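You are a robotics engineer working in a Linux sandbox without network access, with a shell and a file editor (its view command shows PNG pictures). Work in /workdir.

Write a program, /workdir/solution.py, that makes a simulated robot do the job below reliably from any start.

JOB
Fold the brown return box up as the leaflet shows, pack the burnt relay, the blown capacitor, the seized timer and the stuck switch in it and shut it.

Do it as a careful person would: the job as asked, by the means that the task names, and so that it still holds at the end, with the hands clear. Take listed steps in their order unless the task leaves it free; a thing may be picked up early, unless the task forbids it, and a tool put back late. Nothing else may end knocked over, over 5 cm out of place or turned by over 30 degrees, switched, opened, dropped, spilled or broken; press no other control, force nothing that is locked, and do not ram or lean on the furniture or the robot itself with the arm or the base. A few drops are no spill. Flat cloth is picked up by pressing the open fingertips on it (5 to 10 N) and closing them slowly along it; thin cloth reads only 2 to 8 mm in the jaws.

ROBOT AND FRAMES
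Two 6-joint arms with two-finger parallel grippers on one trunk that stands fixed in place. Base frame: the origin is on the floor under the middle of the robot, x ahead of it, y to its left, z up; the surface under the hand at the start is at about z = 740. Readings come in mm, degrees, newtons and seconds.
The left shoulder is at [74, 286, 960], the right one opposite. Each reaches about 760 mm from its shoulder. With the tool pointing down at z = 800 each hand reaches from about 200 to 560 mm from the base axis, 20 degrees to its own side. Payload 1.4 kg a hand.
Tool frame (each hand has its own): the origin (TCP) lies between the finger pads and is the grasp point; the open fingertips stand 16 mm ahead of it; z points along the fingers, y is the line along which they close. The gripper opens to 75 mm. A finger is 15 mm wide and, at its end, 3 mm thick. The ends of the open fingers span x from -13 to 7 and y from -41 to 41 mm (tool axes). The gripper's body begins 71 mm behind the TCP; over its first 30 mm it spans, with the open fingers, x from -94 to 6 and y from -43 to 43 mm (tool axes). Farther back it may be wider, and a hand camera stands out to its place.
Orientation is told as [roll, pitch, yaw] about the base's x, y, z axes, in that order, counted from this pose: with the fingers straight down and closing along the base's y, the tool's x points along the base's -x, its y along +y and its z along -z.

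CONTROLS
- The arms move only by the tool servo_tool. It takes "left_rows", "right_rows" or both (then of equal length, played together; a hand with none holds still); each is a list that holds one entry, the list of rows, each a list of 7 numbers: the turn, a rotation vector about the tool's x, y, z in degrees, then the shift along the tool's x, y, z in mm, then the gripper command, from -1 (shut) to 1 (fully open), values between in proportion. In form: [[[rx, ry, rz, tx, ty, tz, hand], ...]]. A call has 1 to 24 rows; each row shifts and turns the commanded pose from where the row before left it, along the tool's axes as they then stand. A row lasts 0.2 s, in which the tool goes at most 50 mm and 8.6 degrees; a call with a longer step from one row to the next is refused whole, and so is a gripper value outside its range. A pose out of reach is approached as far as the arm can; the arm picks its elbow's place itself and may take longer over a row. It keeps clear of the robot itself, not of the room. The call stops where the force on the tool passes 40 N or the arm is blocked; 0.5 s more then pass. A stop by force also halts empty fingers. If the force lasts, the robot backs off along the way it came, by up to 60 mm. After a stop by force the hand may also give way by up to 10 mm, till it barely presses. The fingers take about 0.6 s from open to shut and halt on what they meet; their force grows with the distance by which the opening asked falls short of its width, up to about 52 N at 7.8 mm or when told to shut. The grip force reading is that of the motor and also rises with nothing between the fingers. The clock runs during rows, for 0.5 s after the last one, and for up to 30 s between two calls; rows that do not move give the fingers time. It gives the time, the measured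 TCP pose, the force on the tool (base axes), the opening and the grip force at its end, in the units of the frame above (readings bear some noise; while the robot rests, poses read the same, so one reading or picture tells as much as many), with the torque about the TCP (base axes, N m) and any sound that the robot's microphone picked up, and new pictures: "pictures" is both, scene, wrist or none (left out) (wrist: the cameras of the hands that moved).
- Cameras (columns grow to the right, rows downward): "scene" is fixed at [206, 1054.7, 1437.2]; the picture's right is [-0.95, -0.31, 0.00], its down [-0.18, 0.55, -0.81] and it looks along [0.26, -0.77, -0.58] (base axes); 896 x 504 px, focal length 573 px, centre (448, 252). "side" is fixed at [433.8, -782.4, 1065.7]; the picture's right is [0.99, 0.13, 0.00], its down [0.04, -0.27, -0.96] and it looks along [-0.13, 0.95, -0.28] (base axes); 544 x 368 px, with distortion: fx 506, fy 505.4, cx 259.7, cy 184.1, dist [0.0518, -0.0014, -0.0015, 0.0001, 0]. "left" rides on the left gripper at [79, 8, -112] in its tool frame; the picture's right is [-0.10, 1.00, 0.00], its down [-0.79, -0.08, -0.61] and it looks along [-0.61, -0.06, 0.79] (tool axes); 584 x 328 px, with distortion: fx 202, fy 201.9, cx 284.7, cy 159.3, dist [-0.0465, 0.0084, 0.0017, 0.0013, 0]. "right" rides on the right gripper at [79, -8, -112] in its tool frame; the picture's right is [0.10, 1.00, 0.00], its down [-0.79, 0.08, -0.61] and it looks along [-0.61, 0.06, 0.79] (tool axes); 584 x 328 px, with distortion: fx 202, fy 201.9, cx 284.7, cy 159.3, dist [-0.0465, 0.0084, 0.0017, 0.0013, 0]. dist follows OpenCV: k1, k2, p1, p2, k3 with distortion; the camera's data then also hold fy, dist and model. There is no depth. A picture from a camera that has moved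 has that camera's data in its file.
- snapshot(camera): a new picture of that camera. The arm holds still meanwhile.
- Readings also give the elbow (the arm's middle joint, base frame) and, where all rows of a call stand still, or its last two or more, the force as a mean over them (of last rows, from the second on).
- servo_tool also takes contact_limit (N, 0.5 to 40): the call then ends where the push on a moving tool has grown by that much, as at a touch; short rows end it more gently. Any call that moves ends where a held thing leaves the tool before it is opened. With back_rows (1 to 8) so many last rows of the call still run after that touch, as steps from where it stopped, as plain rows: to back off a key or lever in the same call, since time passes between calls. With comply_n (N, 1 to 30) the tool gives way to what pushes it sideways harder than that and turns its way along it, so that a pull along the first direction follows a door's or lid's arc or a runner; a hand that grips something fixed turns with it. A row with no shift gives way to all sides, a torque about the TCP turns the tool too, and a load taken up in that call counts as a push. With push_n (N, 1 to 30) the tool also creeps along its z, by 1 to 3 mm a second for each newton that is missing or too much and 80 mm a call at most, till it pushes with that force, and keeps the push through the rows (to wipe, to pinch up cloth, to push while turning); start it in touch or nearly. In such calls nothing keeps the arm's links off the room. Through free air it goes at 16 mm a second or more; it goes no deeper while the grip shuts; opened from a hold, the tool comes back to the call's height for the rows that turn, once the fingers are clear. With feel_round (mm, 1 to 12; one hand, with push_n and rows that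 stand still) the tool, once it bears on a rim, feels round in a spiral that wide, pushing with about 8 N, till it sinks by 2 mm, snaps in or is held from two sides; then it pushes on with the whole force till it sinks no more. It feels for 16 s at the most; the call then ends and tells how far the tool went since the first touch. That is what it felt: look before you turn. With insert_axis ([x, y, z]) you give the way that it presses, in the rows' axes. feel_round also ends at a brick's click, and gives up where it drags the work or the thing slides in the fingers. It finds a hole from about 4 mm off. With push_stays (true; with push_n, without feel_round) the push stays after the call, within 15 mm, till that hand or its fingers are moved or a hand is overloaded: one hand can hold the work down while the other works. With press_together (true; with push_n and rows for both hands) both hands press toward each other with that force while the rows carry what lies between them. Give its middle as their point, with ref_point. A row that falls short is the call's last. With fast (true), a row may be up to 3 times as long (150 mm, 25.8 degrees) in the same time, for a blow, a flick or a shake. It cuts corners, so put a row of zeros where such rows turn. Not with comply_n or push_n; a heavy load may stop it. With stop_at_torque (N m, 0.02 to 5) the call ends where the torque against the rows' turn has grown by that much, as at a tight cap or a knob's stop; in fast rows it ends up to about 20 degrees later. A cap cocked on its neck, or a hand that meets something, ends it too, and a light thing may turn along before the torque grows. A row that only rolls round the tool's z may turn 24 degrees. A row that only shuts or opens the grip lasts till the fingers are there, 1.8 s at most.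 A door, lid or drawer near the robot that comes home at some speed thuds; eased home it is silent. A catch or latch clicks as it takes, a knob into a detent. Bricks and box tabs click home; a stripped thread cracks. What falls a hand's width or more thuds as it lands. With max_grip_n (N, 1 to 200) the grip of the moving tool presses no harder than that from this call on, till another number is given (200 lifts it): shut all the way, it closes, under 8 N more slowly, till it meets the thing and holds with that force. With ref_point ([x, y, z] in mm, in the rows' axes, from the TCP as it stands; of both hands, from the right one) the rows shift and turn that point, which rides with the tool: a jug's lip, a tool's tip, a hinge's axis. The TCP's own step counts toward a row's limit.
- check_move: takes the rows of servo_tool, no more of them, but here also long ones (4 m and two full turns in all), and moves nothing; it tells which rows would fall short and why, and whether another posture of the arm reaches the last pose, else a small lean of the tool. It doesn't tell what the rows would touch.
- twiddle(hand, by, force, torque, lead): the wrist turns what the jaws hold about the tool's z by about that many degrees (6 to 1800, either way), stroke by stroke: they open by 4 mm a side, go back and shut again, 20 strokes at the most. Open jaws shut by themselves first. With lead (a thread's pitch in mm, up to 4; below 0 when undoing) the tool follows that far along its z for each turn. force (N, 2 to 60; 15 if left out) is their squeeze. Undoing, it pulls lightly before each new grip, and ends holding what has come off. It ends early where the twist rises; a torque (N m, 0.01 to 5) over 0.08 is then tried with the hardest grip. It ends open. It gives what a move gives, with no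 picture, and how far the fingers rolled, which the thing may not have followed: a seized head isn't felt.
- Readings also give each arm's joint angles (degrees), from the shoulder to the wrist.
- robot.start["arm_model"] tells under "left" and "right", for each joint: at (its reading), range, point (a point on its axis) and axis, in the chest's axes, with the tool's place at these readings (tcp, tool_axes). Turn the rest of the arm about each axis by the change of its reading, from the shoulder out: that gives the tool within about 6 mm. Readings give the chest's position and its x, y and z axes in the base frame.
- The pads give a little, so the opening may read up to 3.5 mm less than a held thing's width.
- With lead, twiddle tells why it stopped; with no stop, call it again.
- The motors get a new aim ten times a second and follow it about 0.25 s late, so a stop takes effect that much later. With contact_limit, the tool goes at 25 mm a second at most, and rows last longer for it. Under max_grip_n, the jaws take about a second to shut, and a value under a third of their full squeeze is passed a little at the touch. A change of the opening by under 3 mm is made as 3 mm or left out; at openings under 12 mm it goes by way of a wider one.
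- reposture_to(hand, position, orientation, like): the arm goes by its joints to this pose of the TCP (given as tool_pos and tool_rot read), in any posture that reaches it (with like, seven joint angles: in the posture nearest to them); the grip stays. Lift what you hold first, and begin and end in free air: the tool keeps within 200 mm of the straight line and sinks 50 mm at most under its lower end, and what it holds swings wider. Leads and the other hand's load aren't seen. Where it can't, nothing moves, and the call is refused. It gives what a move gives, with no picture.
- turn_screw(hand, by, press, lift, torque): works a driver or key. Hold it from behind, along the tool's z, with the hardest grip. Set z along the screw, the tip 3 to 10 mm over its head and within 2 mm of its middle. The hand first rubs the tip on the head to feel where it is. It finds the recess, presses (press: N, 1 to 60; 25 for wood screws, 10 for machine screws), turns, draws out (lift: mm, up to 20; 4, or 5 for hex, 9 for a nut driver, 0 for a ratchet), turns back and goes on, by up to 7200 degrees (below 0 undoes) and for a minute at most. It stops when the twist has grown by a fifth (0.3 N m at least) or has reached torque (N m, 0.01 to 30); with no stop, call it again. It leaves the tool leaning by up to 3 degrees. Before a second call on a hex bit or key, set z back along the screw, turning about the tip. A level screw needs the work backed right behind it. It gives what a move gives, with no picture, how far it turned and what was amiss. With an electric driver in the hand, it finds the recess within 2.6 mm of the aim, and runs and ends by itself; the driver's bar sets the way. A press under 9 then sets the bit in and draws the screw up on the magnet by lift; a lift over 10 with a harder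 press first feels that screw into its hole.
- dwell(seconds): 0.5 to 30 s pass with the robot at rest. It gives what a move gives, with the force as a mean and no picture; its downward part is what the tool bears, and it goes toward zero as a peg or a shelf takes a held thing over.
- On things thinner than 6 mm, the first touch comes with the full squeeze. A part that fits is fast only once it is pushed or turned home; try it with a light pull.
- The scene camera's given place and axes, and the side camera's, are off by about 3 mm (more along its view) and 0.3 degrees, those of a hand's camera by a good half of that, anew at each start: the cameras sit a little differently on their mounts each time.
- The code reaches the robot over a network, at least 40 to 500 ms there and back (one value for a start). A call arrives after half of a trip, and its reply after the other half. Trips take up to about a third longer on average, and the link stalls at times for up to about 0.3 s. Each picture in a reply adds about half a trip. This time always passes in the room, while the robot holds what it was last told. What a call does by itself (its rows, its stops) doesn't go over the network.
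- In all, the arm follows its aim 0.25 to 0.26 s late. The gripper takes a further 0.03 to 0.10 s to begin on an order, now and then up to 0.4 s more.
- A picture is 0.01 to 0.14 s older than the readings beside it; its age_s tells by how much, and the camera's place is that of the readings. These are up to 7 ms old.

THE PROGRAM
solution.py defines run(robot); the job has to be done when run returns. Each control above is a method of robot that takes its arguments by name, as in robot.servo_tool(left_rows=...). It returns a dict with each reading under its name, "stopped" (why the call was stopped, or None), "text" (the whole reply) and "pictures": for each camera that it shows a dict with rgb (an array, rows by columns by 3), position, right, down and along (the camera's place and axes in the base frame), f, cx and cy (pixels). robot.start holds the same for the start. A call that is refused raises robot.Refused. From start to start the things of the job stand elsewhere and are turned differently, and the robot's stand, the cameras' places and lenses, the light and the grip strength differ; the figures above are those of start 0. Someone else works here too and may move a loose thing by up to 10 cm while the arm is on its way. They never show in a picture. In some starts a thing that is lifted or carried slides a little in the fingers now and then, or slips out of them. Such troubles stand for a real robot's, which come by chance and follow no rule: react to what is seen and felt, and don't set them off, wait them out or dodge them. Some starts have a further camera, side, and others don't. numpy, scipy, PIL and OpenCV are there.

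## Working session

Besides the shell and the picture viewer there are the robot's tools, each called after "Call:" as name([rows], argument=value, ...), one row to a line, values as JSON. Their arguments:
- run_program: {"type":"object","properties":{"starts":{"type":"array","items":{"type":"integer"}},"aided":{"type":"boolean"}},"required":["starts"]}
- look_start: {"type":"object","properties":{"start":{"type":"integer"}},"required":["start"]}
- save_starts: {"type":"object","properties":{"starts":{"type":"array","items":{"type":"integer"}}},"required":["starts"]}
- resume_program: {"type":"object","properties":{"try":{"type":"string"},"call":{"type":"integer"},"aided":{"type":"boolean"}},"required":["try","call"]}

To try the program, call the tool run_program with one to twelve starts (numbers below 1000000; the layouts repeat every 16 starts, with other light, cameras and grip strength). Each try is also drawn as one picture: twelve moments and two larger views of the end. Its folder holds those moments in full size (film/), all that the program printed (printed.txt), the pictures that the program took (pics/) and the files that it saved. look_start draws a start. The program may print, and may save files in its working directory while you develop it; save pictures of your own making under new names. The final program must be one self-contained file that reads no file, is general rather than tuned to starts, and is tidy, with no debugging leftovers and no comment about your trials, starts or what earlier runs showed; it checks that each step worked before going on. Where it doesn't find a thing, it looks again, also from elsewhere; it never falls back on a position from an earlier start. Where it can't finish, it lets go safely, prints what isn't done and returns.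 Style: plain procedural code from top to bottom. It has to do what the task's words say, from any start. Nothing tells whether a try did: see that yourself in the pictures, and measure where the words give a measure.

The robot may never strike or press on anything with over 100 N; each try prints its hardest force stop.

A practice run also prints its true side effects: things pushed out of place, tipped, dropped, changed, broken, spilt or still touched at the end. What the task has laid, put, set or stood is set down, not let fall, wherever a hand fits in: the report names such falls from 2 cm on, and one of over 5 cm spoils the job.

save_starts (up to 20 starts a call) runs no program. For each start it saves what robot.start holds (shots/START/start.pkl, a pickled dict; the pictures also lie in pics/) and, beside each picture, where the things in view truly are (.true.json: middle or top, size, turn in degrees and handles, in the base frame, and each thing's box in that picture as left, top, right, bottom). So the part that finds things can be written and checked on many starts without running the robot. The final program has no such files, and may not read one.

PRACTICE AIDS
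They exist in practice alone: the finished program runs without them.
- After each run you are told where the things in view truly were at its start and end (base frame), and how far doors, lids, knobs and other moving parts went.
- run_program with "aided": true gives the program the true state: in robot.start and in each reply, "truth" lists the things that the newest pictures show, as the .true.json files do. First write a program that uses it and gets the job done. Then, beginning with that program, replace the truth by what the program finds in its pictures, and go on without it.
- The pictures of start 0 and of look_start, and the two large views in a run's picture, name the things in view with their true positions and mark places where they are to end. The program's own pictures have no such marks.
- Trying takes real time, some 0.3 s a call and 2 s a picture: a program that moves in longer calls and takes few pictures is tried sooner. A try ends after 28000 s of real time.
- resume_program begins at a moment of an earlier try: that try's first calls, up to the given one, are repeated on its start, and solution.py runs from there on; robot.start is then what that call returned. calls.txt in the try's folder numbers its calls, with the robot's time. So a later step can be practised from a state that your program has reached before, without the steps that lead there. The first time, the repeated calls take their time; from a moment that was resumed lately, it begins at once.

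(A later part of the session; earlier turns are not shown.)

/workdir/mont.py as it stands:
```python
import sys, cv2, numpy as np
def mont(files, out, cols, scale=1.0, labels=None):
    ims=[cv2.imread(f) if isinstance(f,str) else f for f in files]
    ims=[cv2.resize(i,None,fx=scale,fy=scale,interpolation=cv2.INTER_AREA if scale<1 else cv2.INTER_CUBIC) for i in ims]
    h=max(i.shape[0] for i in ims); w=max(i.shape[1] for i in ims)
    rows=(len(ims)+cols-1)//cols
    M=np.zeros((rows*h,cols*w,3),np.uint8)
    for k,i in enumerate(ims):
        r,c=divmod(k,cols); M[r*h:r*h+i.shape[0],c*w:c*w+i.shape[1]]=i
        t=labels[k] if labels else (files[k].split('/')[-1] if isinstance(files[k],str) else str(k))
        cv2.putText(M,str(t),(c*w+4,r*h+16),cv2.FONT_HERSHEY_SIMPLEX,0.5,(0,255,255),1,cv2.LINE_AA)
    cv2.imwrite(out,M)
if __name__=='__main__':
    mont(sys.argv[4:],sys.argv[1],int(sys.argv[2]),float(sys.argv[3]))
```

View /workdir/v/a.png

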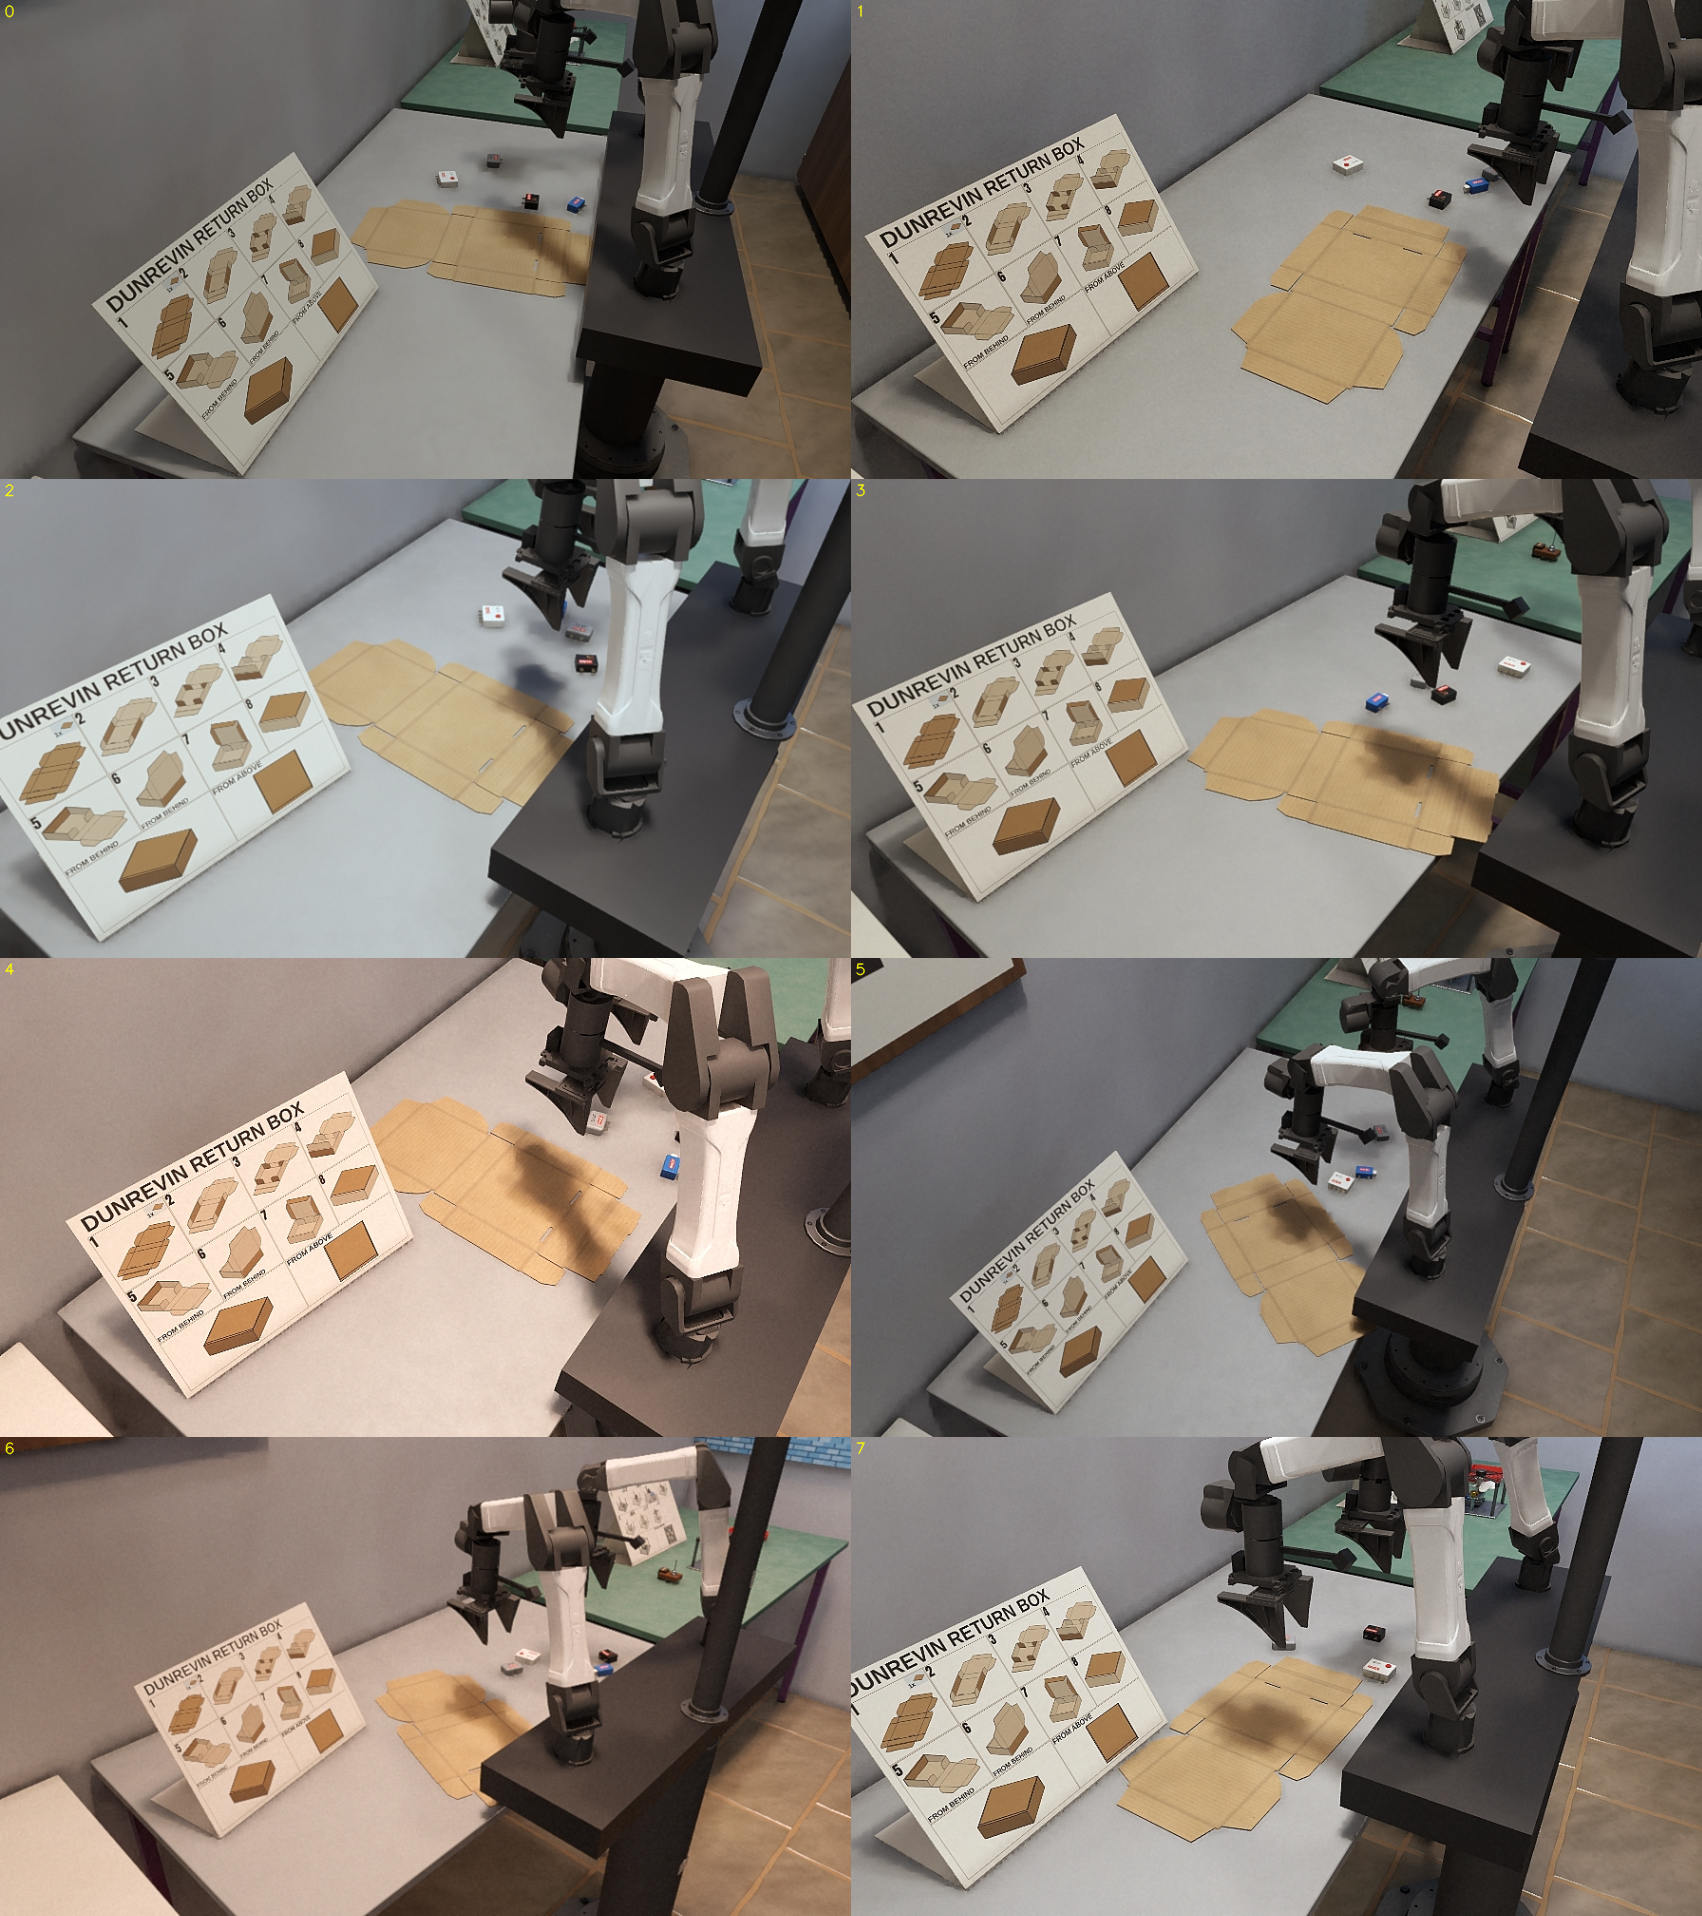

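View /workdir/v/b.png

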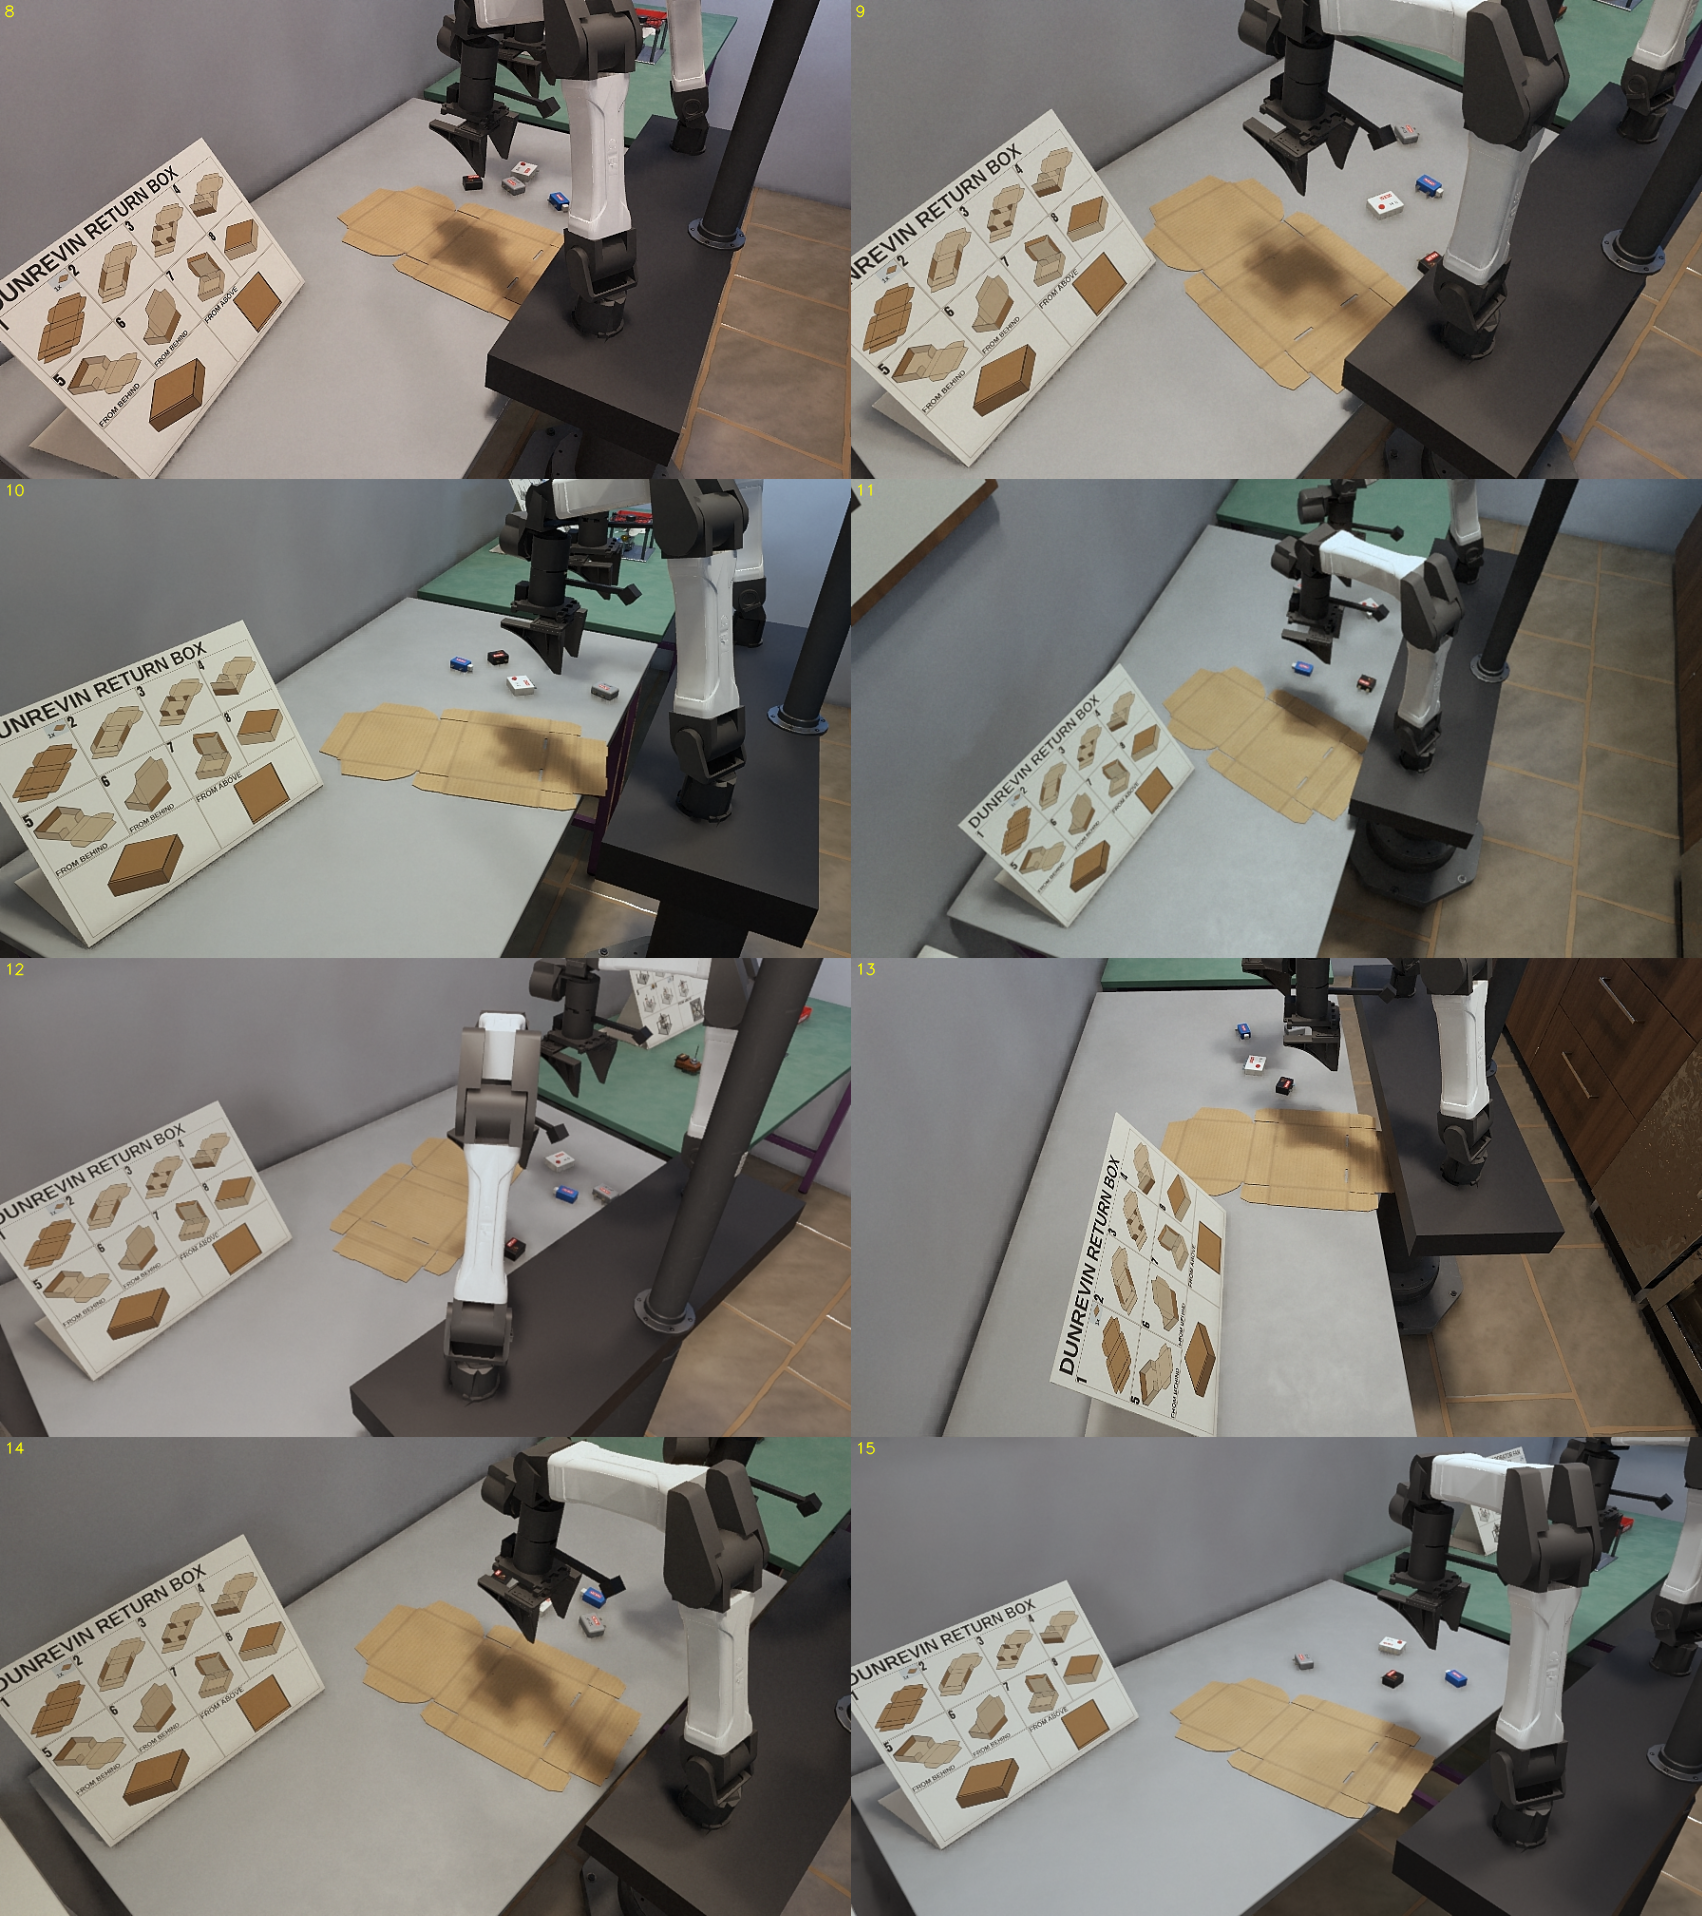

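```bash
cd /workdir; python3 -c "
import cv2,numpy as np
im=cv2.imread('shots/4/pics/000_scene.png')
s=1/0.95
src=np.float32([[66,1221-958],[345,1072-958],[413,1240-958],[189,1397-958]])*s
dst=np.float32([[0,0],[1600,0],[1600,1130],[0,1130]])
H=cv2.getPerspectiveTransform(src,dst)
cv2.imwrite('v/a.png',cv2.warpPerspective(im,H,(1600,1130),flags=cv2.INTER_LANCZOS4))
"; for i in 1 2 5 6 7 11 12; do python3 -c "
import json
for c in ['scene','left','right','side']:
  for t in json.load(open('shots/$i/pics/000_%s.true.json'%c))['things']:
    if 'lid' in t['name'] or 'box'==t['name'][-3:] or 'flap' in t['name']: print($i,c,t)
" | awk '!s[$4 $5 $6 $7 $8 $9 $10]++'; done
```

```text
1 scene {'name': 'brown return box', 'centre': [501.0, 103.0, 741.0], 'size': [183.0, 163.0, 3.0], 'yaw': 3.0, 'tilt': 0, 'foot_top_z': [740.0, 743.0], 'box': [477, 241, 616, 325]}
1 scene {'name': 'brown return box left lid wing', 'centre': [386.0, 308.0, 741.0], 'handles': [[371.0, 319.0, 741.0]], 'moves': 'turns', 'axis': [-0.05, 1.0, 0.0], 'pivot': [405.0, 306.0, 741.0], 'now': 0.0, 'shut_open': [90.0, 0.0], 'box': [528, 345, 581, 410]}
1 scene {'name': 'brown return box lid', 'centre': [492.0, 310.0, 741.0], 'moves': 'turns', 'axis': [1.0, 0.05, 0.0], 'pivot': [495.0, 233.0, 741.0], 'now': 0.0, 'shut_open': [90.0, 0.0], 'box': [415, 306, 568, 410]}
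2 scene {'name': 'brown return box', 'centre': [365.0, 168.0, 741.0], 'size': [183.0, 163.0, 3.0], 'yaw': -93.0, 'tilt': 0, 'foot_top_z': [740.0, 743.0], 'box': [416, 215, 563, 320]}
2 scene {'name': 'brown return box right lid wing', 'centre': [570.0, 52.0, 741.0], 'handles': [[580.0, 38.0, 741.0]], 'moves': 'turns', 'axis': [-1.0, 0.05, 0.0], 'pivot': [568.0, 71.0, 741.0], 'now': 0.0, 'shut_open': [90.0, 0.0], 'box': [399, 168, 459, 204]}
5 scene {'name': 'brown return box', 'centre': [414.0, 271.0, 741.0], 'size': [183.0, 163.0, 3.0], 'yaw': 53.0, 'tilt': 0, 'foot_top_z': [740.0, 743.0], 'box': [393, 253, 501, 332]}
5 scene {'name': 'brown return box left lid wing', 'centre': [182.0, 311.0, 741.0], 'handles': [[165.0, 306.0, 741.0]], 'moves': 'turns', 'axis': [-0.8, 0.6, 0.0], 'pivot': [196.0, 324.0, 741.0], 'now': 0.0, 'shut_open': [90.0, 0.0], 'box': [513, 319, 542, 348]}
5 scene {'name': 'brown return box lid', 'centre': [248.0, 394.0, 741.0], 'moves': 'turns', 'axis': [0.6, 0.8, 0.0], 'pivot': [309.0, 349.0, 741.0], 'now': 0.0, 'shut_open': [90.0, 0.0], 'box': [437, 318, 534, 407]}
6 scene {'name': 'brown return box', 'centre': [305.0, 264.0, 741.0], 'size': [183.0, 163.0, 3.0], 'yaw': -109.0, 'tilt': 0, 'foot_top_z': [740.0, 743.0], 'box': [445, 291, 546, 358]}
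6 scene {'name': 'brown return box right lid wing', 'centre': [471.0, 96.0, 741.0], 'handles': [[477.0, 79.0, 741.0]], 'moves': 'turns', 'axis': [-0.95, 0.32, 0.0], 'pivot': [474.0, 115.0, 741.0], 'now': 0.0, 'shut_open': [90.0, 0.0], 'box': [475, 251, 511, 280]}
6 scene {'name': 'brown return box lid', 'centre': [502.0, 198.0, 741.0], 'moves': 'turns', 'axis': [-0.32, -0.95, 0.0], 'pivot': [429.0, 222.0, 741.0], 'now': 0.0, 'shut_open': [90.0, 0.0], 'box': [407, 250, 507, 301]}
6 scene {'name': 'brown return box left lid wing', 'centre': [539.0, 297.0, 741.0], 'handles': [[554.0, 307.0, 741.0]], 'moves': 'turns', 'axis': [0.95, -0.32, 0.0], 'pivot': [530.0, 280.0, 741.0], 'now': 0.0, 'shut_open': [90.0, 0.0], 'box': [395, 269, 435, 301]}
7 scene {'name': 'brown return box', 'centre': [387.0, 219.0, 741.0], 'size': [183.0, 163.0, 3.0], 'yaw': -3.0, 'tilt': 0, 'foot_top_z': [740.0, 743.0], 'box': [373, 254, 516, 334]}
7 scene {'name': 'brown return box left lid wing', 'centre': [293.0, 435.0, 741.0], 'handles': [[280.0, 447.0, 741.0]], 'moves': 'turns', 'axis': [0.06, 1.0, 0.0], 'pivot': [312.0, 431.0, 741.0], 'now': 0.0, 'shut_open': [90.0, 0.0], 'box': [390, 353, 453, 415]}
7 scene {'name': 'brown return box lid', 'centre': [399.0, 426.0, 741.0], 'moves': 'turns', 'axis': [1.0, -0.06, 0.0], 'pivot': [394.0, 349.0, 741.0], 'now': 0.0, 'shut_open': [90.0, 0.0], 'box': [291, 313, 447, 413]}
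11 scene {'name': 'brown return box', 'centre': [338.0, 290.0, 741.0], 'size': [183.0, 163.0, 3.0], 'yaw': -108.0, 'tilt': 0, 'foot_top_z': [740.0, 743.0], 'box': [404, 242, 515, 335]}
11 scene {'name': 'brown return box right lid wing', 'centre': [506.0, 125.0, 741.0], 'handles': [[512.0, 108.0, 741.0]], 'moves': 'turns', 'axis': [-0.95, 0.31, 0.0], 'pivot': [509.0, 144.0, 741.0], 'now': 0.0, 'shut_open': [90.0, 0.0], 'box': [389, 197, 437, 232]}
11 scene {'name': 'brown return box lid', 'centre': [535.0, 227.0, 741.0], 'moves': 'turns', 'axis': [-0.31, -0.95, 0.0], 'pivot': [462.0, 250.0, 741.0], 'now': 0.0, 'shut_open': [90.0, 0.0], 'box': [336, 203, 436, 283]}
12 scene {'name': 'brown return box', 'centre': [482.0, 32.0, 741.0], 'size': [183.0, 163.0, 3.0], 'yaw': -162.0, 'tilt': 0, 'foot_top_z': [740.0, 743.0], 'box': [380, 233, 493, 308]}
12 scene {'name': 'brown return box right lid wing', 'centre': [446.0, -201.0, 741.0], 'handles': [[436.0, -216.0, 741.0]], 'moves': 'turns', 'axis': [-0.3, 0.95, 0.0], 'pivot': [463.0, -192.0, 741.0], 'now': 0.0, 'shut_open': [90.0, 0.0], 'box': [537, 217, 551, 240]}
12 scene {'name': 'brown return box lid', 'centre': [545.0, -165.0, 741.0], 'moves': 'turns', 'axis': [-0.95, -0.3, 0.0], 'pivot': [522.0, -92.0, 741.0], 'now': 0.0, 'shut_open': [90.0, 0.0], 'box': [437, 189, 493, 241]}
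12 scene {'name': 'brown return box lid flap', 'centre': [575.0, -257.0, 741.0], 'handles': [[579.0, -269.0, 741.0]], 'moves': 'turns', 'axis': [-0.95, -0.3, 0.0], 'pivot': [569.0, -238.0, 741.0], 'now': 0.0, 'shut_open': [90.0, 0.0]}
```

View /workdir/v/a.png

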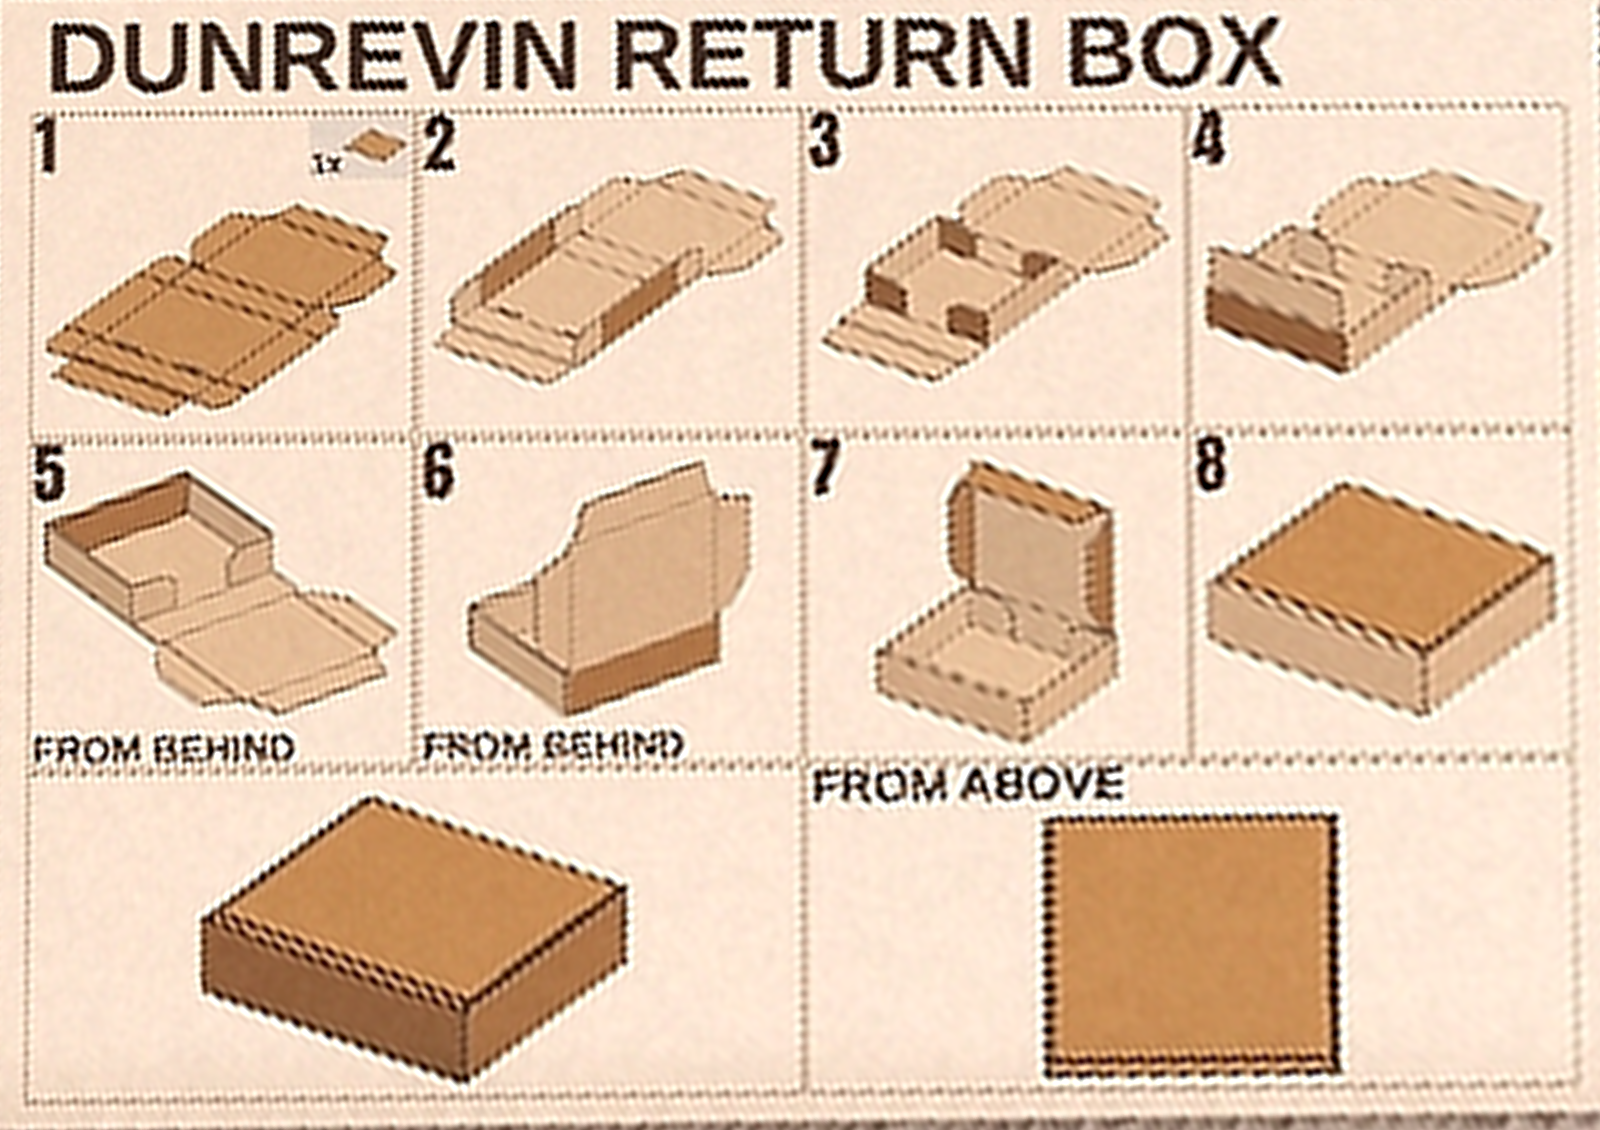

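```bash
cd /workdir; cat > cam.py <<'E'
import numpy as np, cv2, json, pickle
def project(c,P):
    P=np.asarray(P,float)-np.asarray(c['position'])
    z=P@np.asarray(c['along']); x=P@np.asarray(c['right'])/z; y=P@np.asarray(c['down'])/z
    if 'dist' in c and c['dist'] is not None:
        k1,k2,p1,p2,k3=c['dist']; r2=x*x+y*y; g=1+k1*r2+k2*r2*r2+k3*r2**3
        x,y=x*g+2*p1*x*y+p2*(r2+2*x*x), y*g+p1*(r2+2*y*y)+2*p2*x*y
    u=c['f']*x+c['cx']; v=c.get('fy',c['f'])*y+c['cy']
    return np.stack([np.where(z>1,u,-1e4),np.where(z>1,v,-1e4)],-1)
def plan(c,o,ex,ey,xr,yr,s=1.0,img=None):
    xs=np.arange(xr[0],xr[1],s); ys=np.arange(yr[1],yr[0],-s)
    X,Y=np.meshgrid(xs,ys)
    P=np.asarray(o,float)+X[...,None]*np.asarray(ex)+Y[...,None]*np.asarray(ey)
    uv=project(c,P).astype(np.float32)
    return cv2.remap(c['rgb'] if img is None else img,uv[...,0]-0.5,uv[...,1]-0.5,cv2.INTER_CUBIC)
def load(i):
    d=pickle.load(open(f'shots/{i}/start.pkl','rb')); T={}
    for c in d['pictures']:
        for t in json.load(open(f'shots/{i}/pics/000_{c}.true.json'))['things']: T[t['name']]=t
    return d,T
E
python3 -c "
from cam import *
from mont import mont
ims=[]
import collections
P=collections.defaultdict(list)
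for i in range(16):
    d,T=load(i); b=T['brown return box']; a=np.radians(b['yaw'])
    t=[v for v in T.values() if 'axis' in v][0]
    ex=np.array([np.cos(a),np.sin(a),0]); ey=np.array([-np.sin(a),np.cos(a),0])
    o=np.array(b['centre']); 
    for n,t in T.items():
        if 'pivot' in t:
            f=lambda p:[(np.array(p)-o)@ex,(np.array(p)-o)@ey]
            P[n].append(f(t['pivot'])+f(t['centre'])+f(t.get('handles',[o])[0]))
    o[2]=743
    if i in (1,3,4,7,10,14,15): ims.append(plan(d['pictures']['scene'],o,ex,ey,(-170,170),(-220,350),0.5)[...,::-1])
for n,v in P.items(): print(n,np.round(np.mean(v,0),1),np.round(np.std(v,0),1),len(v))
mont([ims[0],ims[4],ims[5]],'v/a.png',3)
ims=[]
for i in range(16):
    d,T=load(i)
    im=plan(d['pictures']['scene'],(0,0,741),(0,-1,0),(1,0,0),(-800,600),(0,1000),3)[...,::-1].copy()
    for k in range(0,1000,100): cv2.line(im,(0,int((1000-k)/3)),(8,int((1000-k)/3)),(0,0,255))
    for y in (300,-300): cv2.circle(im,(int((800-y)/3),int((1000-60)/3)),4,(0,0,255),-1)
    ims.append(im)
mont(ims,'v/b.png',4)
"
```

```text
brown return box right front ear [ 116.4  -78.4  115.8 -107.7  111.4 -130.4] [0.5 0.9 0.7 0.9 0.8 0.8] 13
brown return box front wall [  -0.4  -81.8   -0.3 -106.2    0.     0. ] [0.6 0.4 0.8 0.5 0.  0. ] 16
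brown return box wall top [  -0.4 -130.8   -0.4 -134.2    0.     0. ] [0.9 0.5 1.  0.2 0.  0. ] 15
brown return box inner wall [  -0.5 -137.4   -0.6 -161.7   -0.7 -177.8] [0.9 0.4 1.  0.4 1.1 0.4] 14
brown return box right side [ 91.4  -0.4 116.   -0.3   0.    0. ] [0.4 0.7 0.3 0.8 0.  0. ] 16
brown return box left front ear [-117.   -78.2 -116.3 -107.2 -106.4 -130.2] [0.6 0.7 0.7 0.6 0.9 0.8] 13
brown return box right back ear [116.6  77.8 115.8 105.7 111.8 126.5] [0.6 0.8 0.8 0.9 0.9 0.9] 14
brown return box left side [-9.160e+01  1.000e-01 -1.162e+02 -0.000e+00  0.000e+00  0.000e+00] [0.5 0.7 0.4 0.8 0.  0. ] 15
brown return box back wall [1.000e-01 8.140e+01 0.000e+00 1.061e+02 0.000e+00 0.000e+00] [0.6 0.5 0.6 0.3 0.  0. ] 16
brown return box left back ear [-116.8   78.5 -115.7  106.  -106.1  126.8] [0.6 0.7 0.8 0.6 0.7 0.7] 13
brown return box left lid wing [ -87.1  207.3 -106.1  210.3 -120.2  221.5] [1.5 0.7 1.5 0.6 1.6 1. ] 4
brown return box lid [-1.000e-01  1.304e+02 -1.000e-01  2.071e+02  0.000e+00  0.000e+00] [0.6 0.3 1.4 0.4 0.  0. ] 6
brown return box right lid wing [ 86.4 207.8 105.3 210.9 119.3 221.9] [0.6 0.4 0.6 0.4 0.7 0.5] 4
brown return box lid flap [  0.7 283.7   0.9 303.6   0.8 316.2] [0. 0. 0. 0. 0. 0.] 1
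```

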